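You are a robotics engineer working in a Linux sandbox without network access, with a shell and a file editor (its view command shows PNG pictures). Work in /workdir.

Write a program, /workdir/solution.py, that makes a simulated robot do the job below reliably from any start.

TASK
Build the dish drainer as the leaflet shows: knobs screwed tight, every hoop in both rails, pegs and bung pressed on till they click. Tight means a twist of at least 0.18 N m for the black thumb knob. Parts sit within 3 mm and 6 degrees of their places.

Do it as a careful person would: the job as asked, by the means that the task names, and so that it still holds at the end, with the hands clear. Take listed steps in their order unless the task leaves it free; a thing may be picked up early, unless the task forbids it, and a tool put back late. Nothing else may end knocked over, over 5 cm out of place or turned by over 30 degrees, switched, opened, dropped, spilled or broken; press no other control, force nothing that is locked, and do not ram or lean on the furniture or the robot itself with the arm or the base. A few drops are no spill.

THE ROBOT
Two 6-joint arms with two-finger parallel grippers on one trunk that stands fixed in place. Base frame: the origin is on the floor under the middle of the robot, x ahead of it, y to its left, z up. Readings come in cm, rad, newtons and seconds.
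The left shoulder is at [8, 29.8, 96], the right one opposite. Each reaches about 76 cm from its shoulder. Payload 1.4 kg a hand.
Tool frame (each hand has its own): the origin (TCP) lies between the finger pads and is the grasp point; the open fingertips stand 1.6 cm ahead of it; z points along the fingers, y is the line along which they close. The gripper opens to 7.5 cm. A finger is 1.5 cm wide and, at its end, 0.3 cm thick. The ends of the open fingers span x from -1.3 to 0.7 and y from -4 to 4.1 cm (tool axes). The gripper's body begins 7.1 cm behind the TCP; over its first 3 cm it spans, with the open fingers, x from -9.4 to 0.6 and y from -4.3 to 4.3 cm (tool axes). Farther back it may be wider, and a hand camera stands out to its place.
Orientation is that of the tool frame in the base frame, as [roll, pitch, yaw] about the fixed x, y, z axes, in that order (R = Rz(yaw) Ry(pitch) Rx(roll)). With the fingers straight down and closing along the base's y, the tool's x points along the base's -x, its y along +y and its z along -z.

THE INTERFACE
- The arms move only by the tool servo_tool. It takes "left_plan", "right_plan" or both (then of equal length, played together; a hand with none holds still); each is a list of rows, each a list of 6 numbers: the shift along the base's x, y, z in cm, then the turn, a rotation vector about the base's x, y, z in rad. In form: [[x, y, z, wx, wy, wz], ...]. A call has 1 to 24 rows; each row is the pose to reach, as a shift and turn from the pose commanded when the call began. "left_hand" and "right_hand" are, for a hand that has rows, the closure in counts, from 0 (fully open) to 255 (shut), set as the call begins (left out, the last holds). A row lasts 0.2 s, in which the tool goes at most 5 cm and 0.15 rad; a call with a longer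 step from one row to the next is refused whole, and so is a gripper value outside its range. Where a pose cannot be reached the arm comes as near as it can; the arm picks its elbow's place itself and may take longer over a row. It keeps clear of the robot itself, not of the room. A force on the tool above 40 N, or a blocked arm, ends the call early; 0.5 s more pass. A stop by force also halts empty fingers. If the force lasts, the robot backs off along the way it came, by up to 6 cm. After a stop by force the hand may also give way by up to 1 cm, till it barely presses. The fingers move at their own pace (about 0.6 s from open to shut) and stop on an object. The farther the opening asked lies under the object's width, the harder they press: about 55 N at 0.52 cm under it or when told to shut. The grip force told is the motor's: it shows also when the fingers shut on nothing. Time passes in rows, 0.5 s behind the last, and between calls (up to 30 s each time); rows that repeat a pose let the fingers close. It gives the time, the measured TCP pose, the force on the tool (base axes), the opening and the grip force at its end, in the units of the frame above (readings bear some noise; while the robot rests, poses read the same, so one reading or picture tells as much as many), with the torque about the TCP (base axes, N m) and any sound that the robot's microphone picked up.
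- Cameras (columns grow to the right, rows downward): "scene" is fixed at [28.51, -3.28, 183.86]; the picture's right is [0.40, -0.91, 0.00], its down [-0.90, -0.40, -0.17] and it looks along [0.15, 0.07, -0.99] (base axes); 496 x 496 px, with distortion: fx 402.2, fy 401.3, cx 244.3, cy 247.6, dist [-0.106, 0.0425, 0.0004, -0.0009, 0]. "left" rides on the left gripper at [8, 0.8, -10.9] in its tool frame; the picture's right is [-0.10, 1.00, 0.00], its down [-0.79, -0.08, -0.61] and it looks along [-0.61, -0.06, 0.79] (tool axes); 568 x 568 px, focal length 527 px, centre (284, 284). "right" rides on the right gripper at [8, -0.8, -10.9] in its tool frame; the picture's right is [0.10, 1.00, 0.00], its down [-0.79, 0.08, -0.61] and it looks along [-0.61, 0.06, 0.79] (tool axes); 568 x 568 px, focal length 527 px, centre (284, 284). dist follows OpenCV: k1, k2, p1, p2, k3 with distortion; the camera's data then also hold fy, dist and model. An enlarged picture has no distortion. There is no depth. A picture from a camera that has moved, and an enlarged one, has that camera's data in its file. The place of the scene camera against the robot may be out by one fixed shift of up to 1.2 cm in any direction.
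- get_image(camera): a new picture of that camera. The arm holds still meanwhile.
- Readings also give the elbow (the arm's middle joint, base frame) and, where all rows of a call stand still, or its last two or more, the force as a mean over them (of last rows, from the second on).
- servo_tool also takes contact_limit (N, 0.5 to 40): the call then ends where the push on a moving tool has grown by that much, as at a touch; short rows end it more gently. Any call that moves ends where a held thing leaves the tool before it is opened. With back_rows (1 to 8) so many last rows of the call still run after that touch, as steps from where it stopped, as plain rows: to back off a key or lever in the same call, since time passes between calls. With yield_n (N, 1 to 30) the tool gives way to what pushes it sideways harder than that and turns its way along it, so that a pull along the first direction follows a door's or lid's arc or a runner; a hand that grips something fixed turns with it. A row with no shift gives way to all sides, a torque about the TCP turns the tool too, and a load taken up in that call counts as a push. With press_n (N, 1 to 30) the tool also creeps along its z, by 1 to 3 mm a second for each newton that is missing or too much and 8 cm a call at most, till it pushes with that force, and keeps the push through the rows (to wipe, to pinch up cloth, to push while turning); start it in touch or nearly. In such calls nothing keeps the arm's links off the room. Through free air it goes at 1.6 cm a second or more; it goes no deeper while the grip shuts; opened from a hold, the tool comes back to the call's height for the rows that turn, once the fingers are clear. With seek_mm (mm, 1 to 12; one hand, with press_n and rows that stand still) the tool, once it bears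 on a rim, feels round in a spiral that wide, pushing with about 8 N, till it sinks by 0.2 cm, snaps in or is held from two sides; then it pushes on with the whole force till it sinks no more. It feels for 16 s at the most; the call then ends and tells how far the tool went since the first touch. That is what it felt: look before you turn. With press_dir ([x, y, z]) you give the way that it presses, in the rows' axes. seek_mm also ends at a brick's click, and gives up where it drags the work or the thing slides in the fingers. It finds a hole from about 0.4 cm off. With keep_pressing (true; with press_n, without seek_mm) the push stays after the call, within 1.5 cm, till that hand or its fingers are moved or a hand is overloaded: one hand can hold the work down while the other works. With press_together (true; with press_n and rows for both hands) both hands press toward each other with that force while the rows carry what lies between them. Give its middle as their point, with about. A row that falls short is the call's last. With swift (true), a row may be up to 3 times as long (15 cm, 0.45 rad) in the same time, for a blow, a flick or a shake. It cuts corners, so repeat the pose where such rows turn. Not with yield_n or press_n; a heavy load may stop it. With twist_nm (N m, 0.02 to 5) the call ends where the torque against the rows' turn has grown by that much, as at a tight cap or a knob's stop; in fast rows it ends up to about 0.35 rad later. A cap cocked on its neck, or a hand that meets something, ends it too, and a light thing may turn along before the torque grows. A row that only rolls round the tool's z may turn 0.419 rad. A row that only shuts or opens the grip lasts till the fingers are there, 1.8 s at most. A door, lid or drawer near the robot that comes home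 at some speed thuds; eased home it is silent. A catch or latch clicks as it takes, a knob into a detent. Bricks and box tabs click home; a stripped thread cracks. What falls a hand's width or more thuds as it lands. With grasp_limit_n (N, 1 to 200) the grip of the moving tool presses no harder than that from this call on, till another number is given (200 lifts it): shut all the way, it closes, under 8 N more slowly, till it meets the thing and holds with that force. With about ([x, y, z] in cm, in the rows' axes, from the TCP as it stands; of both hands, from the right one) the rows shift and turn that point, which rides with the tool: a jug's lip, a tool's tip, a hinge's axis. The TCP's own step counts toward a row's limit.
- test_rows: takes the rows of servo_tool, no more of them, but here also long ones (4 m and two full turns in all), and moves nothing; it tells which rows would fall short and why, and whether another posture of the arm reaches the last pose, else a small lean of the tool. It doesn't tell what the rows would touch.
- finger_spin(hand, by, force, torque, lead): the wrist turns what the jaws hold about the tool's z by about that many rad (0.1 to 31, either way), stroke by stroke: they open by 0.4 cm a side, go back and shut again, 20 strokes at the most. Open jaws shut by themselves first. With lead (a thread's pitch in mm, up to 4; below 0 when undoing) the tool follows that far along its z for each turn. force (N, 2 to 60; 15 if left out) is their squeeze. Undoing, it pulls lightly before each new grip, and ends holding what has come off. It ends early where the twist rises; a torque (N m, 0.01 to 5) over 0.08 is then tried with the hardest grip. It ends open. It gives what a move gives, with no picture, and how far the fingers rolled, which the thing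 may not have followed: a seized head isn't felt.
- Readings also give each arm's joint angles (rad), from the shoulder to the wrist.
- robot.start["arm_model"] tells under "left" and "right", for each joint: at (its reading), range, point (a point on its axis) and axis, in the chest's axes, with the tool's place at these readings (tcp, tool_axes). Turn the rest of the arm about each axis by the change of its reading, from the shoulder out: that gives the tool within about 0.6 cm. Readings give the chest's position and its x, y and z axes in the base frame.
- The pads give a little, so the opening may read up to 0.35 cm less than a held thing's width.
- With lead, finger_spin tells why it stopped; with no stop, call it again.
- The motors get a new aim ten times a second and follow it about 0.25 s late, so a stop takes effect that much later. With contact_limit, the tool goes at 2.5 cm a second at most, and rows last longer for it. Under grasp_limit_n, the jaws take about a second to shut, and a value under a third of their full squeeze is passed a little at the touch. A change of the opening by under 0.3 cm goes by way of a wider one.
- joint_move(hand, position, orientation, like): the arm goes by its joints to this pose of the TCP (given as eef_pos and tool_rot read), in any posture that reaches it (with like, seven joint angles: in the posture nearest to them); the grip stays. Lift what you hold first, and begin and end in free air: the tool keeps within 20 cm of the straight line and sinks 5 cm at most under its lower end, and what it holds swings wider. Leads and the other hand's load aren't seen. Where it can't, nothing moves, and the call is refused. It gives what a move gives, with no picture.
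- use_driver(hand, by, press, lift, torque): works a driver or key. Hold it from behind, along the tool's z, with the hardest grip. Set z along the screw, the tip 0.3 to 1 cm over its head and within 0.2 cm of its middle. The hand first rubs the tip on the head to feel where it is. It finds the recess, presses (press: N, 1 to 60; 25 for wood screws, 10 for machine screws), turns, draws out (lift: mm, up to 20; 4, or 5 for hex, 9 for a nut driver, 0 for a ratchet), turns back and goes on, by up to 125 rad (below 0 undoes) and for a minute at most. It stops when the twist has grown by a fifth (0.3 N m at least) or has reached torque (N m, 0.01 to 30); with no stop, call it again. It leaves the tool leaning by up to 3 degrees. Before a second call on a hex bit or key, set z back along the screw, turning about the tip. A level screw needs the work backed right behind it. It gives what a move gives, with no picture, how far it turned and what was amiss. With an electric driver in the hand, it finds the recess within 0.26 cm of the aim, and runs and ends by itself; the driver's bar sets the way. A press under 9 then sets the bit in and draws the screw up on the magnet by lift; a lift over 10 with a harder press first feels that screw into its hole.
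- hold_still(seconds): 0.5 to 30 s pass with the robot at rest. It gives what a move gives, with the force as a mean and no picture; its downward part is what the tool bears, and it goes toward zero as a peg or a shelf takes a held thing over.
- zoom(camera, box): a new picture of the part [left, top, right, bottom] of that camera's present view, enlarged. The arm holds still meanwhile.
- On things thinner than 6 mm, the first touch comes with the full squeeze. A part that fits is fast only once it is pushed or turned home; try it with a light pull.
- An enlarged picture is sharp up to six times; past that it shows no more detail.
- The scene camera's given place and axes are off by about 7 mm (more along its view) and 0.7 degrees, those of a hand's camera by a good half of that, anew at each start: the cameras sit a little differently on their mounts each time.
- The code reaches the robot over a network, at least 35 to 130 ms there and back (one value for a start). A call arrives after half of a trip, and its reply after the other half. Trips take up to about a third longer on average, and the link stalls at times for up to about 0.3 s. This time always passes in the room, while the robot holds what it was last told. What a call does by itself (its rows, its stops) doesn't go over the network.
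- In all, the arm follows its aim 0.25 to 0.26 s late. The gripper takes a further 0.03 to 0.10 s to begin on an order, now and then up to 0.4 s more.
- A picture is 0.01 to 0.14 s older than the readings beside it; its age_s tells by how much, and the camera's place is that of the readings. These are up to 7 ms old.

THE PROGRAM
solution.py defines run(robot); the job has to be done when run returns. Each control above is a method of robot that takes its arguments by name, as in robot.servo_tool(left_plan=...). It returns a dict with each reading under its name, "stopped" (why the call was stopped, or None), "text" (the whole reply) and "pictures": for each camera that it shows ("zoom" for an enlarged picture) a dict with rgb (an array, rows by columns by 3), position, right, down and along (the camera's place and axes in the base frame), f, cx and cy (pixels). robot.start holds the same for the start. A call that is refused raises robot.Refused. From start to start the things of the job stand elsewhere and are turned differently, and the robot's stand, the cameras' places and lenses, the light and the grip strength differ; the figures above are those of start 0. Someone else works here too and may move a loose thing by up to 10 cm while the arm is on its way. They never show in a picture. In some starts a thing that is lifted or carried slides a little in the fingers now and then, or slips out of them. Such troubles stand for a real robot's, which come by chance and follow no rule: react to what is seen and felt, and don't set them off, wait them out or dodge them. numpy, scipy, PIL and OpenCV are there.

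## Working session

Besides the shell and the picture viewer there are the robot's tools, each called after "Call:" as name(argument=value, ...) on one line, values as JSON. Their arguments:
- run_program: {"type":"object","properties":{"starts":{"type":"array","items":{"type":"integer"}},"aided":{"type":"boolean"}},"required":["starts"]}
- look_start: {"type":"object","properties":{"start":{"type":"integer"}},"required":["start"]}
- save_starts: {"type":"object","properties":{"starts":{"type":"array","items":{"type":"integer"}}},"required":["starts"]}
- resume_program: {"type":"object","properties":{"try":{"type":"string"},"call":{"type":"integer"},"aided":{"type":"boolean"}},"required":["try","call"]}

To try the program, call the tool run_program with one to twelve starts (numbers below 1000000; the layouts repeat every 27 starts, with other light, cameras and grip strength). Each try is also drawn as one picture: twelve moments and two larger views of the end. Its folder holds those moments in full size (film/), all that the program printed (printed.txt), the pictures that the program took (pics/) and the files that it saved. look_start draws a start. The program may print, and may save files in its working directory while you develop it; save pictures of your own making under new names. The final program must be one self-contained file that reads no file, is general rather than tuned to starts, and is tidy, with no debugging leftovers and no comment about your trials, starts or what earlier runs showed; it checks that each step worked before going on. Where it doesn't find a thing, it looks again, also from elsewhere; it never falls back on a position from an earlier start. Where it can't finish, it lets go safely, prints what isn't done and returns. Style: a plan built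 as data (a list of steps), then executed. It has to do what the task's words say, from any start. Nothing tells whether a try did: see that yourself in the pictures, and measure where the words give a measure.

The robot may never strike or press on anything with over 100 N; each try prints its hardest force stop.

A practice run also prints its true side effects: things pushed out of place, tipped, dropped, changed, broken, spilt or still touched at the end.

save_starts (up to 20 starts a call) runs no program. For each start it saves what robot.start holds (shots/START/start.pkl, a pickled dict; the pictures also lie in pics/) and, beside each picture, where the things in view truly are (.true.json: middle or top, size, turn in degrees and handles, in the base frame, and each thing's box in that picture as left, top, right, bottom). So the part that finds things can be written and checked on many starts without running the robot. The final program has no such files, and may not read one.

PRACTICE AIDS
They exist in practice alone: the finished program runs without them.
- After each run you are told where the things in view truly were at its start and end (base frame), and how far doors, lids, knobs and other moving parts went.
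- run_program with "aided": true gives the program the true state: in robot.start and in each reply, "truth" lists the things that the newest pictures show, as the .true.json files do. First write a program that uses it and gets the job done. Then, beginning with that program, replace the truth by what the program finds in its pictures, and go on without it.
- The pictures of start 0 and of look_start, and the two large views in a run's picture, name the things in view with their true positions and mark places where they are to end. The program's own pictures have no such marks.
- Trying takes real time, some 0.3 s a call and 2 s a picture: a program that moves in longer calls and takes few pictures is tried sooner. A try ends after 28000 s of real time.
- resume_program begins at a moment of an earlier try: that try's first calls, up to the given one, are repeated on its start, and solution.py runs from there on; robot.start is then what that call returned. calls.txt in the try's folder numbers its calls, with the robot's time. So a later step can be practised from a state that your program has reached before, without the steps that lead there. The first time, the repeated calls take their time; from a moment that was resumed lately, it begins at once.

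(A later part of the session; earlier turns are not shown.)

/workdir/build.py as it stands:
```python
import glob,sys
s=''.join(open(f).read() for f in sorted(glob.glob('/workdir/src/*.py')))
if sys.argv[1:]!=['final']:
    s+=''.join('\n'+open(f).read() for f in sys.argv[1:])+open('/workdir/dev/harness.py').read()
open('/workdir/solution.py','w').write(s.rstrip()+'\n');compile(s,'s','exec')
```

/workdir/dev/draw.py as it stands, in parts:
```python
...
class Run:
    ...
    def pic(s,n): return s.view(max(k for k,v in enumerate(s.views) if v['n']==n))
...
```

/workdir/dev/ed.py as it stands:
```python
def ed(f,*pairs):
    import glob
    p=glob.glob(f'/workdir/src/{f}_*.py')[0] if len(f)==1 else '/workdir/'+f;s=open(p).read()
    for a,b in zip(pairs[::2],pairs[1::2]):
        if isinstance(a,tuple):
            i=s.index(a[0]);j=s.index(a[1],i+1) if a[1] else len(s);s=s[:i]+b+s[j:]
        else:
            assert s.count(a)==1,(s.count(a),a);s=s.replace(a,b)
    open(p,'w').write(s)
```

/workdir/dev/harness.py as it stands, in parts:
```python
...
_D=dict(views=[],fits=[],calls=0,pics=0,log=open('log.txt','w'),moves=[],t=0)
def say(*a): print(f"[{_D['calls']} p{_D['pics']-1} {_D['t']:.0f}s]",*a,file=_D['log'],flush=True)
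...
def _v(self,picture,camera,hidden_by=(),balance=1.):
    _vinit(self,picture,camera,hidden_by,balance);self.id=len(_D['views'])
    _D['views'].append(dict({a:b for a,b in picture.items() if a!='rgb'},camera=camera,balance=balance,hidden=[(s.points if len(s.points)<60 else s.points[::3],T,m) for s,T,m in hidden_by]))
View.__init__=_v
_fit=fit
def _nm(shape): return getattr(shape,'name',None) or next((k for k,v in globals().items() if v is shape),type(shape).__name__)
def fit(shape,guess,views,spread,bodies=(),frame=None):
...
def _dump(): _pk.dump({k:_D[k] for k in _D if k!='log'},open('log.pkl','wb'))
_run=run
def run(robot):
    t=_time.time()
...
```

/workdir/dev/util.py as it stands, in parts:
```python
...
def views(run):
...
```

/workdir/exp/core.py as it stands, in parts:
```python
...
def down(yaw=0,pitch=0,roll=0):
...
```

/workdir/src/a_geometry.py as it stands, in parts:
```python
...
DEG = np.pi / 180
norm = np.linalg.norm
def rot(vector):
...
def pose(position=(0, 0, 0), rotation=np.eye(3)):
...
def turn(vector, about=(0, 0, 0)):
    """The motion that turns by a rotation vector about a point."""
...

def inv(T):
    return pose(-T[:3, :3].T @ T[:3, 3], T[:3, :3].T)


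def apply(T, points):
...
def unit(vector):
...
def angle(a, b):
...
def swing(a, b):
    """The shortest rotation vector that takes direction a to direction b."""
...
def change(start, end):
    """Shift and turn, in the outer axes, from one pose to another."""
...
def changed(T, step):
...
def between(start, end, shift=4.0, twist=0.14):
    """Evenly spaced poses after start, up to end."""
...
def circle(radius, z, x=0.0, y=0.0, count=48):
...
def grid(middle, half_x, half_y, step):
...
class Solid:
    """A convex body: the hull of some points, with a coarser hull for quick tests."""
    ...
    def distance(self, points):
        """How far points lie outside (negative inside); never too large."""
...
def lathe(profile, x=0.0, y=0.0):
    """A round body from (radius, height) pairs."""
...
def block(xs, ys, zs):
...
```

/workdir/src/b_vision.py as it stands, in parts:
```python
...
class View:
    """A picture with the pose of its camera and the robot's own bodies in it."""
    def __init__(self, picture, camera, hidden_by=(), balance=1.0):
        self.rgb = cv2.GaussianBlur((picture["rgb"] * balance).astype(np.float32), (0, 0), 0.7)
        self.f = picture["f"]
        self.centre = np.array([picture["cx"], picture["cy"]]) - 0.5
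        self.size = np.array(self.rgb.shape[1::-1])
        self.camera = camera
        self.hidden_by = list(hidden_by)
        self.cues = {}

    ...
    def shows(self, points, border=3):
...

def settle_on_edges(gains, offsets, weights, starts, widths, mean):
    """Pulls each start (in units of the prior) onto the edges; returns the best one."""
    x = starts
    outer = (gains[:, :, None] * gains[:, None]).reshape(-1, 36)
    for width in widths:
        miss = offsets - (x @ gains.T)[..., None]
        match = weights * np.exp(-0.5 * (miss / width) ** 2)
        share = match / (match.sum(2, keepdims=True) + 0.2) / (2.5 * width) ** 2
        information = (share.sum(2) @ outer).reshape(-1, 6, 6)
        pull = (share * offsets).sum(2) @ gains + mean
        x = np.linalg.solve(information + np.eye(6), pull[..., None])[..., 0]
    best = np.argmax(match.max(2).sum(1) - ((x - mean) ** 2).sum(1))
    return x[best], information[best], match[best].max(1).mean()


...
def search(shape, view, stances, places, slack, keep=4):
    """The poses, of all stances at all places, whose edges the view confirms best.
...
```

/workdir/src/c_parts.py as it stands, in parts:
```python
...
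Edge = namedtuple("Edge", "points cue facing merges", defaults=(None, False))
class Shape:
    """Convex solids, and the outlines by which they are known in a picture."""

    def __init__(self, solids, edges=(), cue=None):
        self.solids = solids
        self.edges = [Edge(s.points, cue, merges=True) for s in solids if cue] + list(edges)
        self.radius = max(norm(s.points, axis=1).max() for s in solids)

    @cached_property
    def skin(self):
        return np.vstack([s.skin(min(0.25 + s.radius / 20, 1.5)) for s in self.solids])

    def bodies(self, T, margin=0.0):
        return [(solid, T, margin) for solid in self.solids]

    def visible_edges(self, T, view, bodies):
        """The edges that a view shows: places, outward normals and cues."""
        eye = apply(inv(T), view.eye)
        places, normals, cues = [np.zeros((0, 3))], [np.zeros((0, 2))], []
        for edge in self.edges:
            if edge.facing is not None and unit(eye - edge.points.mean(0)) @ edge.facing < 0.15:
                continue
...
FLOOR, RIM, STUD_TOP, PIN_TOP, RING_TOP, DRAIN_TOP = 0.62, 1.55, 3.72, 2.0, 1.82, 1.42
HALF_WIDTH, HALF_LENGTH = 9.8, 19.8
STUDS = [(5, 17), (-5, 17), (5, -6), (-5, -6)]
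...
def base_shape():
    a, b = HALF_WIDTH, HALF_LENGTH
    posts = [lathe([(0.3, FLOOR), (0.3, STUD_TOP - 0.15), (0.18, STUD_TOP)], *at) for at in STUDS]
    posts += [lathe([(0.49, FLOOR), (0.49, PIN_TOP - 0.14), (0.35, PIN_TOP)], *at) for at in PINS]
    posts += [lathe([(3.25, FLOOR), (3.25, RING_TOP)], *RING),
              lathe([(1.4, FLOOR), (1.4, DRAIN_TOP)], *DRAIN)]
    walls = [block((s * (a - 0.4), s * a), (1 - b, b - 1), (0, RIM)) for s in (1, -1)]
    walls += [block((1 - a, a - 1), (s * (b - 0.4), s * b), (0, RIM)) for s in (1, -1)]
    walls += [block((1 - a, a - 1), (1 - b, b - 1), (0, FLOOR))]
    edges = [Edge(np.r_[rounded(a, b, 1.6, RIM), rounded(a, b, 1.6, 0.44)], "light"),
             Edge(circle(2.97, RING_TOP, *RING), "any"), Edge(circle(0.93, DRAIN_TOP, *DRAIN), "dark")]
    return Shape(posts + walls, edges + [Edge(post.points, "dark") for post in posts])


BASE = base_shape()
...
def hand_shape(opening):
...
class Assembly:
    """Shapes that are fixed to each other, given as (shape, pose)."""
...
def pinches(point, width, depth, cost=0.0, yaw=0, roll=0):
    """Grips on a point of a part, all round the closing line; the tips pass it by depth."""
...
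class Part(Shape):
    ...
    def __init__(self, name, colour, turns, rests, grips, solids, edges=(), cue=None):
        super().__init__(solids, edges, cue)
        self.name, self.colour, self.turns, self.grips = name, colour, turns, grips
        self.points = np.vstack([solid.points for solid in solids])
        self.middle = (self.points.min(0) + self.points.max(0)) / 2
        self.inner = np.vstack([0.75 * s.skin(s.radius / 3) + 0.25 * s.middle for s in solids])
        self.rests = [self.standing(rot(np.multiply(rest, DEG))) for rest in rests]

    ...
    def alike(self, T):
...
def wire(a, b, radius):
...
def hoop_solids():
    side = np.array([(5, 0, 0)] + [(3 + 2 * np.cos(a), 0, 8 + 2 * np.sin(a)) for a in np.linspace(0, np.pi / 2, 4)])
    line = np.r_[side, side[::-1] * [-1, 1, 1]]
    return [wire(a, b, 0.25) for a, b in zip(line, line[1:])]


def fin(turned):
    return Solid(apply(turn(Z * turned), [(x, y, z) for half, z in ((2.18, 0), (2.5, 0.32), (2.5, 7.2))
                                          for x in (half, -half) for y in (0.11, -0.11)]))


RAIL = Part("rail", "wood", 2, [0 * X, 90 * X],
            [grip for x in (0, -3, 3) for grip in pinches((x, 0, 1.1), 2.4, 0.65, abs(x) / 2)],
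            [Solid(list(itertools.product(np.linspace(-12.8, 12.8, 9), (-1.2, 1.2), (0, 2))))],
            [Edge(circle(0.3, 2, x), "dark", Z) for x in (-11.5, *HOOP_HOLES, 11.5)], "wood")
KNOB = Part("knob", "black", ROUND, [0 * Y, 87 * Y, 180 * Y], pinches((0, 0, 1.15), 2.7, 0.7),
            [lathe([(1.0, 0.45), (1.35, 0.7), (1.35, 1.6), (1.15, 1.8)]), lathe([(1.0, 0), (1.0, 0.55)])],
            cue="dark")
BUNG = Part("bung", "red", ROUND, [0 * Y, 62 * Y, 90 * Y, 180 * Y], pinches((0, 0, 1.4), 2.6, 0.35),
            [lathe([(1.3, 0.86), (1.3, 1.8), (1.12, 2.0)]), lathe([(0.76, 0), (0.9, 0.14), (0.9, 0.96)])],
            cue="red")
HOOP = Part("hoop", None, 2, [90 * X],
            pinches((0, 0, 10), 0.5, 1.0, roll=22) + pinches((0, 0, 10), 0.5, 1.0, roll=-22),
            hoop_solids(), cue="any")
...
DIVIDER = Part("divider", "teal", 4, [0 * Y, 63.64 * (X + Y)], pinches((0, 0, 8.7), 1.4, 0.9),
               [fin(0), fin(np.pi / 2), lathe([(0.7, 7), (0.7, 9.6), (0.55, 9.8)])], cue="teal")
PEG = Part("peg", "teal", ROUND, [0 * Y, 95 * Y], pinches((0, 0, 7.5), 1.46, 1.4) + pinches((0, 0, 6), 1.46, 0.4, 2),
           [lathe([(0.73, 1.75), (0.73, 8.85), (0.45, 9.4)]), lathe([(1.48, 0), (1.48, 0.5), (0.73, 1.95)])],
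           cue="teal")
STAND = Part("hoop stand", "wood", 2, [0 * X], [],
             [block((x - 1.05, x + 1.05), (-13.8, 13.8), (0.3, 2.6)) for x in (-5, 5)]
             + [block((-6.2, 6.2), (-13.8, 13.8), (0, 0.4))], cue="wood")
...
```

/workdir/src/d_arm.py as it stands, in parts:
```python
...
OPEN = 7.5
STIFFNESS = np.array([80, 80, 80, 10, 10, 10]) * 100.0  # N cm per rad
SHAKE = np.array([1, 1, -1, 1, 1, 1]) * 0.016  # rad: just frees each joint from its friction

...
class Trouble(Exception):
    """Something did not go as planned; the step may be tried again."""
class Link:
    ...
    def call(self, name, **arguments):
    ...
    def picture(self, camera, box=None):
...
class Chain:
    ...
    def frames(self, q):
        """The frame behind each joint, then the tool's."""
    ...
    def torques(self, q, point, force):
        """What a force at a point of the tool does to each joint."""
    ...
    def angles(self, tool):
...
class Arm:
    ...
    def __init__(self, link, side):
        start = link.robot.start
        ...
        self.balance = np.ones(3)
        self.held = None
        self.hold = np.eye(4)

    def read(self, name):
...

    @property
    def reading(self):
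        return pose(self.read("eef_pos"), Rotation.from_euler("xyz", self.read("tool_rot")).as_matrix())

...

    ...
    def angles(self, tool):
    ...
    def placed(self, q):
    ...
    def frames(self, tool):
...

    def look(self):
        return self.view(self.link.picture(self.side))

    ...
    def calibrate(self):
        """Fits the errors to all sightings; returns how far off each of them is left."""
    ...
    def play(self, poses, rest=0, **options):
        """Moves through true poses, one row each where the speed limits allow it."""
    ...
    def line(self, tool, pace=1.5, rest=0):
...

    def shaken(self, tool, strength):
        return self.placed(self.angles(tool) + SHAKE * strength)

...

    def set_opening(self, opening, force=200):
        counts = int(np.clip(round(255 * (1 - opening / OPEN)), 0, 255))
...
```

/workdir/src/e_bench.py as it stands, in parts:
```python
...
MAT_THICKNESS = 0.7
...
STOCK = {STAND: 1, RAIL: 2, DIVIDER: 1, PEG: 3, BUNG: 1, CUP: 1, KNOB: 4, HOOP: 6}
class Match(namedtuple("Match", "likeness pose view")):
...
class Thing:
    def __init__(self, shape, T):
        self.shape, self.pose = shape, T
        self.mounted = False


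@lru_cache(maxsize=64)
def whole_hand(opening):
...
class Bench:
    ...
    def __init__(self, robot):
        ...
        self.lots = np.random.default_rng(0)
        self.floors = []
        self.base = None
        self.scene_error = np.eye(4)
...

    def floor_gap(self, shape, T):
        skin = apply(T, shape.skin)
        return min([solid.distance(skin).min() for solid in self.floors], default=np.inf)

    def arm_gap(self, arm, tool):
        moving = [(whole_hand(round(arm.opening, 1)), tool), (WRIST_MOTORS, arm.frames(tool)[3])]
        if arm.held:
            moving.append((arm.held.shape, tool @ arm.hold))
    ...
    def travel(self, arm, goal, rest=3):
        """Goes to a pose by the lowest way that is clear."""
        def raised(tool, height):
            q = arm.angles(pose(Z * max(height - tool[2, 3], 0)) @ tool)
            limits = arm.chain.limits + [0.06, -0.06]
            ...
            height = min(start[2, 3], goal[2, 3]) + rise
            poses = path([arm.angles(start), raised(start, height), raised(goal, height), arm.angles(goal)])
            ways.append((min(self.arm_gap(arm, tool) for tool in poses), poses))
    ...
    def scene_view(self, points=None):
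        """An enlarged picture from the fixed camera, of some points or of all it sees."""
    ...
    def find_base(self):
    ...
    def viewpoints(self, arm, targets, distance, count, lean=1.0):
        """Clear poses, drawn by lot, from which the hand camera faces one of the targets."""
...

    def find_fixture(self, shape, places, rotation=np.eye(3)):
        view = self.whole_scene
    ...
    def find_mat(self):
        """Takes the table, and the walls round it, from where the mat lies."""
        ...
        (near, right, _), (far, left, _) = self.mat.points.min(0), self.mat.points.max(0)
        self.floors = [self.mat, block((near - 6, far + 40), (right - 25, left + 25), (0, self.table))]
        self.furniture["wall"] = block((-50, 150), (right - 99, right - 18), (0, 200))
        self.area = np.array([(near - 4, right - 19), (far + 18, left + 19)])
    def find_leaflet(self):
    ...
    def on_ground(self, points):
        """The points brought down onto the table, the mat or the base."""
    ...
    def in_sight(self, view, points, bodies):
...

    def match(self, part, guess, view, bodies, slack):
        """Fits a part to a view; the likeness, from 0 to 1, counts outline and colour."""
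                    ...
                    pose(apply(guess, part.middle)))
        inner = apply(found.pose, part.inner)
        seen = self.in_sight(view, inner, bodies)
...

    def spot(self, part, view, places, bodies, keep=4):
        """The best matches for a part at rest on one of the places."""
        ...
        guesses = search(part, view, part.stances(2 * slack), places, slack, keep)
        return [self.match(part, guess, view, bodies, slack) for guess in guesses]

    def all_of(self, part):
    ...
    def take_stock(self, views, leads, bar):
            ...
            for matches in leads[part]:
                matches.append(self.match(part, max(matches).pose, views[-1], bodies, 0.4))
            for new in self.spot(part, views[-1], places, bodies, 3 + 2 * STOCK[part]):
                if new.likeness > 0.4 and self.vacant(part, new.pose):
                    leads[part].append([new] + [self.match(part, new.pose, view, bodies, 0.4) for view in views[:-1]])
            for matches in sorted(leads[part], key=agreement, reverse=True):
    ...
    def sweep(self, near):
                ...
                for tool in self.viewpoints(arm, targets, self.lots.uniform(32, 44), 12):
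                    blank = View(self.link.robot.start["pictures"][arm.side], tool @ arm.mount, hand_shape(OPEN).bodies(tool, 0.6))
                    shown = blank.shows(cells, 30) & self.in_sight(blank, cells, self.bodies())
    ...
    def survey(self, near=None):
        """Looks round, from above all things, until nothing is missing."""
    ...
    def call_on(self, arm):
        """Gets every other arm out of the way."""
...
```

```bash
cd /workdir/dev; python - <<'E'
from ed import ed
ed('c','(3 + 2 * np.cos(a), 0, 8 + 2 * np.sin(a)) for a in np.linspace(0, np.pi / 2, 4)]','(2.8 + 2.2 * np.cos(a), 0, 7.8 + 2.2 * np.sin(a))\n                                   for a in np.linspace(0, np.pi / 2, 5)]','wire(a, b, 0.25)','wire(a, b, 0.26)',
'[lathe([(1.0, 0.45), (1.35, 0.7), (1.35, 1.6), (1.15, 1.8)]), lathe([(1.0, 0), (1.0, 0.55)])],\n            cue="dark"','[lathe([(0.98, 0.4), (1.36, 0.65), (1.36, 1.63), (1.21, 1.8)]), lathe([(0.98, 0), (0.98, 0.5)])],\n            [Edge(circle(0.35, 0), "dark", -Z)], "dark"',
'(0.76, 0), (0.9, 0.14), (0.9, 0.96)','(0.77, 0), (0.93, 0.16), (0.93, 0.96)','(1.12, 2.0)','(1.14, 2.0)',
'((2.18, 0), (2.5, 0.32), (2.5, 7.2))','((2.1, 0), (2.49, 0.4), (2.49, 7.2))','(0.11, -0.11)','(0.14, -0.14)','(0.7, 7), (0.7, 9.6), (0.55, 9.8)','(0.69, 7), (0.69, 9.65), (0.54, 9.8)',
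'[lathe([(0.73, 1.75), (0.73, 8.85), (0.45, 9.4)]), lathe([(1.48, 0), (1.48, 0.5), (0.73, 1.95)])]','[lathe([(0.79, 1.5), (0.68, 8.9), (0.46, 9.4)]), lathe([(1.5, 0), (1.5, 0.45), (0.79, 1.7)])]','1.46, 1.4)','1.4, 1.4)',
'''    walls += [block((1 - a, a - 1), (1 - b, b - 1), (0, FLOOR))]\n''','',
'        self.rests = [','''        arms = self.inner - self.middle
        self.leverage = np.array([norm(np.cross(arms, axis), axis=1).mean() for axis in (X, Y, Z)])
        self.rests = [''')
ed('a','def inv(T):','''def raised(T, height):
    return pose(Z * height) @ T


def inv(T):''')
ed('d','SHAKE = np.array([1, 1, -1, 1, 1, 1]) * 0.016  # rad: just frees each joint from its friction','FRICTION = np.array([2, 6, -6, 10, 5, 10]) / 1000  # rad by which each joint trails its order',
('    def shaken(','    def set_opening'),'''    def bent(self, tool, angles):
        return self.placed(self.angles(tool) + angles)

    def pushing(self, tool, force, point=(0, 0, 0)):
        """The order under which the soft arm, held at a pose, bears on a point with a force."""
        return self.bent(tool, self.chain.torques(self.angles(tool), point, force) / STIFFNESS)

    def quivering(self, poses):
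        """The same path with the joints kept at the edge of their friction, so that they follow it."""
        return [self.bent(tool, FRICTION * side) for tool in poses for side in (1, 1, -1, -1)]

    def settle(self, tool):
        """Goes straight to a pose and swings out there, so that friction leaves no lag."""
        swings = [self.bent(tool, np.sign(FRICTION) * (-1) ** k * (8 - k) / 500) for k in range(9) for _ in range(2)]
        self.play(between(self.aim, tool, 1.0, 0.07) + swings, rest=2)
        miss = change(self.order, self.reading)
        self.order = changed(self.order, miss * (1.0 if norm(miss[:3]) > 0.2 else 0.6))

''')
ed('e',('    def floor_gap(','    def arm_gap'),'''    def floor_gap(self, shape, T):
        if self.mat is None:
            return np.inf
        skin = apply(T, shape.skin)
        return (skin - self.on_ground(skin))[:, 2].min()

''','        self.floors = []\n','        self.mat = self.table = self.area = None\n',('        self.floors = [self.mat','        self.furniture["wall"]'),'',
'        self.mounted = False\n','        self.mounted = False\n        self.leaning = False\n',
'        def raised(tool, height):\n            q = arm.angles(pose(Z * max(height - tool[2, 3], 0)) @ tool)','        def lifted(tool, height):\n            q = arm.angles(raised(tool, max(height - tool[2, 3], 0)))','raised(start, height), raised(goal, height)','lifted(start, height), lifted(goal, height)',
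('    def match(','        inner = apply(found.pose'),'''    def match(self, part, guess, view, bodies, slack, lean=0.02):
        """Fits a part to a view; the likeness, from 0 to 1, counts outline and colour.

        Shifting or turning may move the part's sides by slack, and tilting by lean.
        """
        if self.in_sight(view, apply(guess, part.inner), bodies).mean() < 0.2:
            return Match(0.0, guess, view)
        turns = np.array([lean, lean, slack]) / np.sqrt(guess[:3, :3] ** 2 @ part.leverage ** 2) / DEG
        found = fit(part, guess, [view], (slack, slack, min(slack, 0.3), *turns), bodies,
                    pose(apply(guess, part.middle)))
''','max(matches).pose, views[-1], bodies, 0.4)','max(matches).pose, views[-1], bodies, 0.4, 0.2)','new.pose, view, bodies, 0.4)','new.pose, view, bodies, 0.4, 0.2)',
'def spot(self, part, view, places, bodies, keep=4):','def spot(self, part, view, places, bodies, keep=4, lean=0.02):','view, bodies, slack) for guess','view, bodies, slack, lean) for guess','3 + 2 * STOCK[part])','3 + 2 * STOCK[part], 0.2)',
'    def find_fixture(','''    def shift_base(self, T):
        """Takes a new pose for the base and for all that is mounted on it."""
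        motion = T @ inv(self.base.pose)
        for thing in self.things:
            if thing.mounted or thing is self.base:
                thing.pose = motion @ thing.pose

    def level_base(self):
        T = self.base.pose
        self.shift_base(pose([*T[:2, 3], self.table + MAT_THICKNESS], rot(Z * math.atan2(T[1, 0], T[0, 0]))))

    def assembly(self):
        """The base with its rails, and the bodies that may hide them."""
        members = [self.base] + [rail for rail in self.all_of(RAIL) if rail.mounted]
        shape = Assembly([(thing.shape, inv(self.base.pose) @ thing.pose) for thing in members])
        return shape, self.bodies(*members)

    def refind_base(self, view):
        """Looks for the base anywhere near its last place; tells whether it was there."""
        self.level_base()
        shape, bodies = self.assembly()
        T = self.base.pose
        stances = [pose(rotation=rot(Z * yaw * DEG) @ T[:3, :3]) for yaw in range(-24, 25, 2)]
        fits = [fit(shape, guess, [view], (0.5, 0.5, 0.15, 0.2, 0.2, 1.5), bodies)
                for guess in search(shape, view, stances, grid(T[:3, 3], 12, 12, 0.6), 0.5)]
        found = max(fits, key=lambda found: (found.support - 0.2) * found.count)
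        if found.support > 0.45:
            self.shift_base(found.pose)
            self.level_base()
        return found.support > 0.45

    def find_fixture(''')
E
cat > ../src/f_handling.py <<'E'
# ---------------------------------------------------------------- handling

HOVER = 4.5
Move = namedtuple("Move", "cost arm grip opening start end")


class Handler(Bench):
    """Looks at loose things closely, picks them up and puts them down."""

    def nearest_arm(self, point):
        return min(self.arms, key=lambda arm: norm(point[:2] - arm.chain.foot[:2]))

    def loose(self, part=None):
        return [thing for thing in self.things if thing.shape not in (BASE, STAND)
                and not thing.mounted and part in (None, thing.shape)]

    def close_view(self, points, distance, bodies):
        """A slanting view from a hand that shows as much of the points as may be."""
        middle = points.mean(0)
        arm = self.nearest_arm(middle)
        self.call_on(arm)
        if arm.opening < OPEN - 0.3:
            arm.set_opening(OPEN)

        def merit(tool):
            view = arm.foresight(tool)
            shown = (view.shows(points, 25) & self.in_sight(view, points, bodies)).mean()
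            slant = min(angle(view.eye - middle, Z), 50 * DEG)
            return 3 * shown + slant - 0.15 * norm(arm.angles(tool) - arm.angles(arm.aim))

        for farther in (0, 5, 10, 20):
            options = self.viewpoints(arm, [middle], distance + farther, 20)
            if options:
                self.travel(arm, max(options, key=merit))
                return arm.look()
        raise Trouble("there is no place to look from")

    def lose(self, thing):
        """Forgets where a thing was, looks for it afresh and ends the present attempt."""
        self.things.remove(thing)
        self.survey(apply(thing.pose, thing.shape.middle))
        raise Trouble(f"the {thing.shape.name} was not where it had been")

    def examine(self, thing):
        """Finds out just how a thing lies."""
        part, bodies = thing.shape, self.bodies(thing)
        view = self.close_view(apply(thing.pose, part.inner), 20 + 1.2 * part.radius, bodies)
        middle = apply(thing.pose, part.middle)
        resting = self.spot(part, view, grid(middle, 2.5, 2.5, 0.3), bodies, 8)
        best = max(resting, default=Match(0.0, thing.pose, view))
        leaning = [self.match(part, thing.pose, view, bodies, 0.3, 0.15)]
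        if max(best, *leaning).likeness < 0.75:
            for guess, axis in itertools.product((best.pose, thing.pose), circle(1, 0, count=6)):
                tilt = turn(axis * min(0.55 / part.leverage[0], 0.45), apply(guess, part.middle))
                leaning.append(self.match(part, tilt @ guess, view, bodies, 0.3, 0.2))
        leaning.append(self.match(part, max(leaning).pose, view, bodies, 0.1, 0.1))
        thing.leaning = max(leaning).likeness > best.likeness + 0.06
        best = max(leaning) if thing.leaning else best
        if best.likeness < 0.4:
            self.lose(thing)
        thing.pose = best.pose

    def track(self, thing, view, slack):
        """Follows a thing as the hand comes nearer."""
        lean = slack / 2 if thing.leaning else 0.015
        found = self.match(thing.shape, thing.pose, view, self.bodies(thing), slack, lean)
        if found.likeness < 0.25:
            raise Trouble(f"the {thing.shape.name} has moved")
        thing.pose = found.pose

    def reach(self, arm, grip, poses, opening, rise=HOVER, ignore=()):
        """Of some poses of a part, the one where a grip is easiest, and its cost."""
        hand, options = whole_hand(round(opening, 1)), []
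        for T in poses:
            tool = T @ grip.tool
            if tool[2, 2] < -0.25 and arm.room(tool) > 0.06:
                room = min(arm.room(tool), arm.room(raised(tool, rise)))
                if room > 0.06:
                    options.append((0.3 / room + 0.2 * abs(arm.angles(tool)[5]), T, tool))
        best = (np.inf, None)
        for cost, T, tool in sorted(options, key=lambda option: option[0]):
            if cost < best[0] - 0.3 and self.floor_gap(hand, tool) > 0.1:
                gap = min(self.gap(hand, raised(tool, h), ignore) for h in (0, 1.5, 3, HOVER))
                if gap > 0.25 and cost + 1 / gap < best[0]:
                    best = (cost + 1 / gap, T)
        return best

    def plan_move(self, thing, ends, grips, rise=HOVER):
        """The best arm and grip to take a thing to one of some poses, or None."""
        part, best = thing.shape, None
        sunk = 0 if part is HOOP and thing.leaning else self.floor_gap(part, thing.pose)
        starts = part.alike(raised(thing.pose, -np.clip(sunk, -0.4, 0.2)))
        for grip, arm in itertools.product(sorted(grips, key=lambda grip: grip.cost), self.arms):
            if best and grip.cost > best.cost - 2:
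                break
            for spare in (2.0, 1.0):
                opening = min(grip.width + spare, OPEN)
                cost, start = self.reach(arm, grip, starts, opening)
                if start is not None:
                    more, end = self.reach(arm, grip, ends, grip.width + 1.0, rise, [thing])
                    if end is not None and (not best or grip.cost + cost + more < best.cost):
                        start = pose(thing.pose[:3, 3], start[:3, :3])
                        best = Move(grip.cost + cost + more, arm, grip, opening, start, end)
                    break
        return best

    def pick(self, thing, move):
        arm, grip = move.arm, move.grip
        thing.pose = move.start
        self.call_on(arm)
        arm.set_opening(move.opening)
        self.travel(arm, raised(thing.pose @ grip.tool, HOVER))
        self.track(thing, arm.look(), 0.25)
        tool = thing.pose @ grip.tool
        arm.play([raised(tool, HOVER)] * 2 + between(raised(tool, HOVER), raised(tool, 0.3), 0.5), rest=3)
        self.track(thing, arm.look(), 0.1)
        arm.creep(thing.pose @ grip.tool, 0.2)
        arm.set_opening(0)
        if abs(arm.opening - grip.width + 0.1) > 0.3:
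            raise Trouble(f"the fingers missed the {thing.shape.name}")
        hold = inv(arm.tool) @ thing.pose
        point = apply(hold, grip.point)
        hold = pose(-Y * point[1]) @ turn(swing((hold @ grip.tool)[:3, 1], Y), point) @ hold
        arm.held, arm.hold, arm.grip = thing, hold, grip
        if thing.shape is HOOP:
            arm.creep(raised(arm.tool, 2.5), 0.3)
        arm.line(raised(tool, HOVER), 0.8)

    def check_hold(self, arm, view):
        """Measures where the held thing is in the fingers."""
        thing, tool = arm.held, arm.tool
        if arm.opening < arm.grip.width - 0.4:
            raise Trouble(f"the {thing.shape.name} has slipped out")
        frame = tool @ pose(apply(arm.hold, arm.grip.point))
        sway = 8 if thing.shape is HOOP else 1
        spread = np.array([0.04, 0.02, 0.04, 0.1 * sway, 0.4, 0.1])
        fits = [fit(thing.shape, tool @ arm.hold, [view], spread * wide, self.bodies(thing), frame)
                for wide in (1, [8, 1, 8, 4, 12, 2])]
        slid = fits[1].support > fits[0].support + 0.08
        found = fits[int(slid)]
        if found.support < 0.3:
            raise Trouble(f"the {thing.shape.name} is not seen in the fingers")
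        thing.pose, arm.hold = found.pose, inv(tool) @ found.pose

    def let_go(self, arm):
        thing = arm.held
        thing.pose = arm.tool @ arm.hold
        arm.held = None
        arm.set_opening(min(arm.grip.width + 1.0, OPEN))
        arm.creep(raised(arm.aim, 1.5), 0.5)
        arm.line(raised(arm.aim, HOVER - 1.5))

    def put_down(self, arm, end):
        part = arm.held.shape
        self.travel(arm, raised(end @ inv(arm.hold), 3.0))
        self.check_hold(arm, arm.look())
        tool = end @ inv(arm.hold)
        arm.line(raised(tool, 0.6), 0.6)
        arm.creep(raised(tool, -0.15 if part.radius < 12 else -0.25), 0.25)
        self.let_go(arm)

    def free_places(self, thing, rotation, near, lane):
        """Places with room round them, nearest first: for each, the poses that fit there."""
        part = thing.shape
        front, right = self.mat.points[:, :2].min(0) - [0, 15]
        back, left = self.mat.points[:, :2].max(0) + [0, 16]
        places = self.on_ground(grid(np.r_[self.area.mean(0), 0], *np.ptp(self.area, axis=0) / 2, 1.5))
        standing = part.standing(rotation)
        footprint = apply(standing, part.inner[::len(part.inner) // 30 + 1] / 0.75 - part.middle / 3)
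        footprint = (footprint[:, None] + circle(1.0, 0, count=4)).reshape(-1, 3)
        taken = []
        for place in places[np.argsort(norm(places[:, :2] - near[:2], axis=1))]:
            if any(norm(place - other) < 4 for other in taken):
                continue
            poses = []
            for yaw in range(0, 360, 15):
                spot = pose(place, rot(Z * yaw * DEG))
                under = self.on_ground(apply(spot, footprint))
                if ((under[:, 2] == place[2]).all() and (under[:, :2] > (front, right)).all()
                        and (under[:, :2] < (back, left)).all()
                        and all(solid.distance(under).min() > 0 for solid in lane)
                        and self.gap(part, spot @ standing, [thing]) > 2.2):
                    poses.append(spot @ standing)
            if poses:
                taken.append(place)
                yield poses

    def set_aside(self, thing, near, lane=()):
        """Moves a thing to a free place, upright if that can be done, else a step toward it."""
        part = thing.shape
        tilt = angle(thing.pose[:3, 2], Z)
        rests = [rest[:3, :3] for rest in part.rests]
        if tilt > 1 and part in (KNOB, BUNG):
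            rests[1:1] = [rot(Y * lean * DEG) for lean in (8, -8, 16, -16)]
        if tilt > 2.4:
            rests[-1:-1] = [rests[-2].T]
        for rotation in rests:
            for ends in itertools.islice(self.free_places(thing, rotation, near, lane), 10):
                move = self.plan_move(thing, ends, part.grips)
                if move:
                    self.pick(thing, move)
                    self.put_down(move.arm, move.end)
                    return
        raise Trouble(f"the {part.name} cannot be gripped where it lies")

    def lane(self, goal):
        """The room that the base sweeps on its way to a place, with room for the fingers."""
        rim = apply(self.base.pose, block((-HALF_WIDTH - 2, HALF_WIDTH + 2), (-HALF_LENGTH - 2, HALF_LENGTH + 2), (-2, 20)).points)
        return Solid(np.r_[rim, rim + goal - self.base.pose[:3, 3]])

    def in_lane(self, lane, things):
        return [thing for thing in things if lane.distance(apply(thing.pose, thing.shape.points)).min() < 0]

    def working_place(self):
        """Where the base should stand so that a hand can turn straight above each stud."""
        base = self.base.pose
        front = self.mat.points[:, 0].min()

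        def cost(goal):
            way, lane = goal - base[:3, 3], self.lane(goal)
            studs = apply(base, [(*stud, 0) for stud in STUDS]) + way
            far = max(min(norm((stud - arm.frames(arm.aim)[0, :3, 3])[:2]) for arm in self.arms) for stud in studs)
            overhang = max(front - (goal[0] - HALF_WIDTH), 0)
            return (max(far - 43.5, 0) ** 2 + 0.3 * overhang ** 2 + 0.15 * norm(way)
                    + len(self.in_lane(lane, self.loose())) + 99 * len(self.in_lane(lane, self.all_of(STAND))))

        return min(grid(base[:3, 3] - 10 * X, 12, 18, 1.0), key=cost)

    def pull_base(self, goal):
        """Slides the base by its rim, held where the pull runs through its middle."""
        base = self.base.pose
        way = goal - base[:3, 3]
        half = np.array([HALF_WIDTH, HALF_LENGTH]) - 0.2
        point = (way @ base[:3, :3])[:2]
        across = np.argmax(abs(point) / half)
        point *= half[across] / abs(point[across])
        options = []
        for aside, yaw, roll, arm in itertools.product((0, -2, 2, -4, 4), (0, 180), (0, -7, 7), self.arms):
            at = point.copy()
            at[1 - across] = np.clip(at[1 - across] + aside, 3 - half[1 - across], half[1 - across] - 3)
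            for grip in pinches((*at, RIM - 0.4), 0.4, 0.25, abs(aside) + abs(roll), yaw + 90 - 90 * across, roll)[22:27]:
                cost, _ = self.reach(arm, grip, [base], 2.4)
                options.append((cost + grip.cost, arm, grip))
        cost, arm, grip = min(options, key=lambda option: option[0])
        if cost == np.inf:
            raise Trouble("the rim of the base is out of reach")
        self.call_on(arm)
        arm.set_opening(2.4)
        self.travel(arm, raised(base @ grip.tool, HOVER))
        self.track_base(arm.look(), grip.point, 3.0)
        tool = self.base.pose @ grip.tool
        arm.line(raised(tool, 0.5), 0.7)
        arm.creep(tool, 0.25)
        arm.set_opening(0)
        if not 0.15 < arm.opening < 0.8:
            raise Trouble("the fingers missed the rim")
        end = pose(way) @ tool
        for force in (3, 4.5, 6, 8):
            left = (end[:3, 3] - arm.tool[:3, 3]) @ unit(way)
            if left > 0.6:
                path = between(pose(-left * unit(way)) @ end, end, 0.6)
                arm.play([arm.pushing(T, force * unit(way)) for T in path], rest=2)
        arm.line(arm.tool, 0.6)
        self.shift_base(pose((arm.tool - tool)[:3, 3]) @ self.base.pose)
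        self.level_base()
        arm.set_opening(2.0)
        arm.line(raised(arm.aim, HOVER))

    def track_base(self, view, point, doubt=1.0):
        """Measures the base against the hand, most exactly round a point of the base."""
        shape, bodies = self.assembly()
        base = self.base.pose
        about = apply(base, point)
        guess = turn(swing(base[:3, 2], Z), about) @ base
        spread = np.array([0.12 * doubt, 0.12 * doubt, 0.08 + 0.04 * doubt, 0.2, 0.2, 0.3 * doubt])
        found = fit(shape, guess, [view], spread, bodies, pose(about))
        if found.support > 0.4:
            self.shift_base(found.pose)
        elif doubt < 6:
            self.track_base(view, point, 6.0)
        else:
            raise Trouble("the base has moved")

    def check_base(self):
        """Finds the base again, by hand or else with the fixed camera."""
        for _ in range(2):
            if self.refind_base(self.close_view(apply(self.base.pose, BASE.skin[::9]), 38, [])):
                return
            self.call_on(None)
            self.refind_base(self.scene_view(apply(self.base.pose, circle(32, 0))))
        raise Trouble("the base is not to be found")

    def bring_base_near(self):
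        goal = self.working_place()
        lane = self.lane(goal)
        while blocking := self.in_lane(lane, self.loose()):
            thing = max(blocking, key=lambda thing: apply(thing.pose, thing.shape.points)[:, 2].max())
            self.examine(thing)
            middle = apply(thing.pose, thing.shape.middle)
            foot = self.nearest_arm(middle).chain.foot
            self.set_aside(thing, foot + 34 * X, [lane])
        for _ in range(3):
            if norm(goal - self.base.pose[:3, 3]) > 1.5:
                self.pull_base(goal)
                self.check_base()


E
python - <<'E'
from ed import ed
ed('d',('    def quivering(','    def settle'),'''    def quivering(self, poses):
        """The same path with the joints kept at the edge of their friction, so that they follow it."""
        return [self.bent(tool, FRICTION * side) for tool in poses for side in (1, 1, -1, -1)] + poses[-1:]

    def creep(self, tool, pace):
        self.play(self.quivering(between(self.aim, tool, pace, pace / 10) + [tool]))

''','''    def look(self):''','''    def foresight(self, tool):
        """What the camera would take in from a pose, with the hand open."""
        blank = dict(self.link.robot.start["pictures"][self.side])
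        return View(blank, tool @ self.mount, hand_shape(OPEN).bodies(tool, 0.6))

    def look(self):''','        self.held = None\n','        self.held = self.grip = None\n')
ed('e','View(self.link.robot.start["pictures"][arm.side], tool @ arm.mount, hand_shape(OPEN).bodies(tool, 0.6))','arm.foresight(tool)')
ed('d','dict(self.link.robot.start["pictures"][self.side])','self.link.robot.start["pictures"][self.side]')
ed('b','''        self.rgb = cv2.GaussianBlur((picture["rgb"] * balance).astype(np.float32), (0, 0), 0.7)
''','''        self.raw, self.balance = picture["rgb"], balance
''','self.rgb.shape[1::-1]','self.raw.shape[1::-1]','''    @property
    def eye''','''    @cached_property
    def rgb(self):
        return cv2.GaussianBlur((self.raw * self.balance).astype(np.float32), (0, 0), 0.7)

    @property
    def eye''')
ed('dev/harness.py',";self.id=len(_D['views'])\n",";self.id=len(_D['views'])\n    if 'n' not in picture: return\n",
'_run=run\n','''def _fmt(a):
    if isinstance(a,Thing): return f"{_nm(a.shape)}@{a.pose[:3,3]} T{angle(a.pose[:3,2],Z)/DEG:.0f}"
    if isinstance(a,Arm): return a.side
    if isinstance(a,View): return f"v{a.id}"
    if isinstance(a,np.ndarray): return str(a[:3,3]) if a.shape==(4,4) else str(a) if a.size<7 else ''
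    if isinstance(a,Move): return f"move({a.arm.side} c={a.cost:.1f} g={a.grip.cost:.2f} z0={(a.start@a.grip.tool)[:3,2]} to {a.end[:3,3]} x1={(a.end@a.grip.tool)[:3,0]})"
    if isinstance(a,(str,int,float)): return f"{a:.2f}" if isinstance(a,float) else str(a)
    return getattr(a,'name','')
def _wrap(cls,n):
    f=getattr(cls,n)
    def g(self,*a,**k):
        say(n.upper(),*map(_fmt,a))
        try: r=f(self,*a,**k)
        except Trouble as e:
            if not hasattr(e,'said'): e.said=1;say('TROUBLE in',n,e)
            raise
        if isinstance(r,(float,bool,np.bool_)): say('  ->',_fmt(r) or r)
        return r
    setattr(cls,n,g)
_top=globals().get('Builder',Handler)
for _n in 'survey examine pick put_down let_go set_aside pull_base check_base lose mount align enter press screw recover inspect tighten'.split():
    if hasattr(_top,_n): _wrap(_top,_n)
_SH={_nm(s):s for s in [BASE,*STOCK]}
def checkpoint(b,name=''):
    s={k:v for k,v in b.__dict__.items() if k not in('link','arms','things','base','furniture','mat','whole_scene')}
    w=b.whole_scene;th=lambda t:dict(t.__dict__,shape=_nm(t.shape))
    st={k:v for k,v in b.link.robot.start.items() if k!='pictures'};st['pictures']={c:dict(p,rgb=p['rgb'].shape) for c,p in b.link.robot.start['pictures'].items()}
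    _pk.dump(dict(s=s,start=st,arms=[{k:v for k,v in a.__dict__.items() if k in('order','given_mount','errors','balance','friction')} for a in b.arms],things=[th(t) for t in b.things],furn={k:v.points for k,v in b.furniture.items()},mat=b.mat.points,whole=(w.f,w.centre,w.raw.shape,w.camera),calls=_D['calls']),open(f"cp_{_D['calls']}.pkl",'wb'));say('CHECKPOINT',_D['calls'],name)
def restore(cls,robot,data):
    import base64;c=_pk.loads(base64.b64decode(data));now=robot.start;st=c['start']
    for p in st['pictures'].values(): p['rgb']=np.zeros(p['rgb'],np.uint8)
    class R:
        start=st
        def __getattr__(s,n): return getattr(robot,n)
    b=cls(R());b.link.readings=now;b.__dict__.update(c['s']);b.things=[];_D['calls']=c['calls']
    if 'left_eef_pos' not in now: b.link.call('hold_still',seconds=.5)
    for a,d in zip(b.arms,c['arms']): a.__dict__.update(d)
    for d in c['things']: t=Thing(None,None);t.__dict__.update(d,shape=_SH[d['shape']]);b.things.append(t)
    b.base=b.things[0];b.furniture={k:Solid(v) for k,v in c['furn'].items()};b.mat=Solid(c['mat']);f,ce,sh,cam=c['whole']
    b.whole_scene=View(dict(rgb=np.zeros(sh,np.uint8),f=f,cx=ce[0]+.5,cy=ce[1]+.5),cam)
    return b
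_run=run
''')
ed('build.py',"s+=''.join('\\n'+open(f).read() for f in sys.argv[1:])","import base64\n    s+=''.join('\\n'+(f'STATE={base64.b64encode(open(f,\"rb\").read())}' if f.endswith('.pkl') else open(f).read()) for f in sys.argv[1:])")
E
cat > ../exp/x4.py <<'E'
def run(robot):
    b=Handler(robot)
    b.furniture["unseen"] = block((18, 150), (-150, 150), (0, 88))
    b.call_on(None)
    b.find_base();b.find_mat();b.find_leaflet()
    for a in b.arms:
        b.call_on(a);b.calibrate(a)
    b.survey();b.link.call('hold_still',seconds=.5);checkpoint(b)
    b.bring_base_near();b.link.call('hold_still',seconds=.5);checkpoint(b)
E
cd ..; python build.py exp/x4.py
```

```text
(no output)
```

Call:
run_program(starts=[9], aided=true)

```text
start 9: the program ran to its end; ended at 428 s after 151 calls; force stops 0; side effects: none; picture: runs/012_start9/film.png
truly, at the start (base frame, cm): drainer base middle [51.9, 4.3, 76.5], turned -90.0 degrees; beech rail middle [31.4, 9.3, 75.7], turned -90.0 degrees; beech rail middle [37.4, 9.3, 75.7], turned -90.0 degrees; wire hoop middle [34.8, 35.3, 80.2], turned -90.0 degrees; wire hoop middle [39.4, 35.3, 80.2], turned -90.0 degrees; wire hoop middle [44.0, 35.3, 80.2], turned -90.0 degrees; wire hoop middle [48.6, 35.3, 80.2], turned -90.0 degrees; wire hoop middle [53.2, 35.3, 80.2], turned -90.0 degrees; wire hoop middle [57.8, 35.3, 80.2], turned -90.0 degrees; cutlery cup middle [42.2, -28.4, 78.7], turned -179.0 degrees; cutlery divider middle [56.3, -33.9, 79.6], turned -48.0 degrees; black thumb knob middle [27.1, -41.4, 74.9], turned 160.0 degrees; black thumb knob middle [44.6, -48.1, 74.9], turned -126.0 degrees; black thumb knob middle [28.8, -17.3, 75.6], turned -133.0 degrees; black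 thumb knob middle [38.9, -20.8, 75.6], turned 5.0 degrees; glass peg middle [33.9, -11.0, 79.4], turned 144.0 degrees
truly, at the end (base frame, cm): drainer base middle [51.9, 4.3, 76.5], turned -90.0 degrees; beech rail middle [31.4, 9.3, 75.7], turned -90.0 degrees; beech rail middle [37.4, 9.3, 75.7], turned -90.0 degrees; wire hoop middle [34.8, 35.3, 80.2], turned -90.0 degrees; wire hoop middle [39.4, 35.3, 80.2], turned -90.0 degrees; wire hoop middle [44.0, 35.3, 80.2], turned -90.0 degrees; wire hoop middle [48.6, 35.3, 80.2], turned -90.0 degrees; wire hoop middle [53.2, 35.3, 80.2], turned -90.0 degrees; wire hoop middle [57.8, 35.3, 80.2], turned -90.0 degrees; cutlery cup middle [44.5, -34.4, 78.5], turned -154.0 degrees; cutlery divider middle [56.3, -33.9, 79.6], turned -48.0 degrees; black thumb knob middle [44.6, -48.2, 74.9], turned -126.0 degrees; black thumb knob middle [28.8, -17.3, 75.6], turned -133.0 degrees; black thumb knob middle [38.9, -20.8, 75.6], turned 5.0 degrees; glass peg middle [40.1, -30.6, 79.4], turned 111.0 degrees; glass peg middle [63.3, -28.6, 79.4], turned -106.0 degrees
Traceback (most recent call last):
  File "solution.py", line 1633, in run
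    try: _run(robot)
         ~~~~^^^^^^^
  File "solution.py", line 1558, in run
    b.bring_base_near();b.link.call('hold_still',seconds=.5);checkpoint(b)
    ~~~~~~~~~~~~~~~~~^^
  File "solution.py", line 1542, in bring_base_near
    self.set_aside(thing, foot + 34 * X, [lane])
    ~~~~~~~~~~~~~~^^^^^^^^^^^^^^^^^^^^^^^^^^^^^^
  File "solution.py", line 1601, in g
    try: r=f(self,*a,**k)
           ~^^^^^^^^^^^^^
  File "solution.py", line 1445, in set_aside
    raise Trouble(f"the {part.name} cannot be gripped where it lies")
<run_path>.Trouble: the rail cannot be gripped where it lies
calls 151 pics 50 sim 427.6 real 314 cpu 102
```

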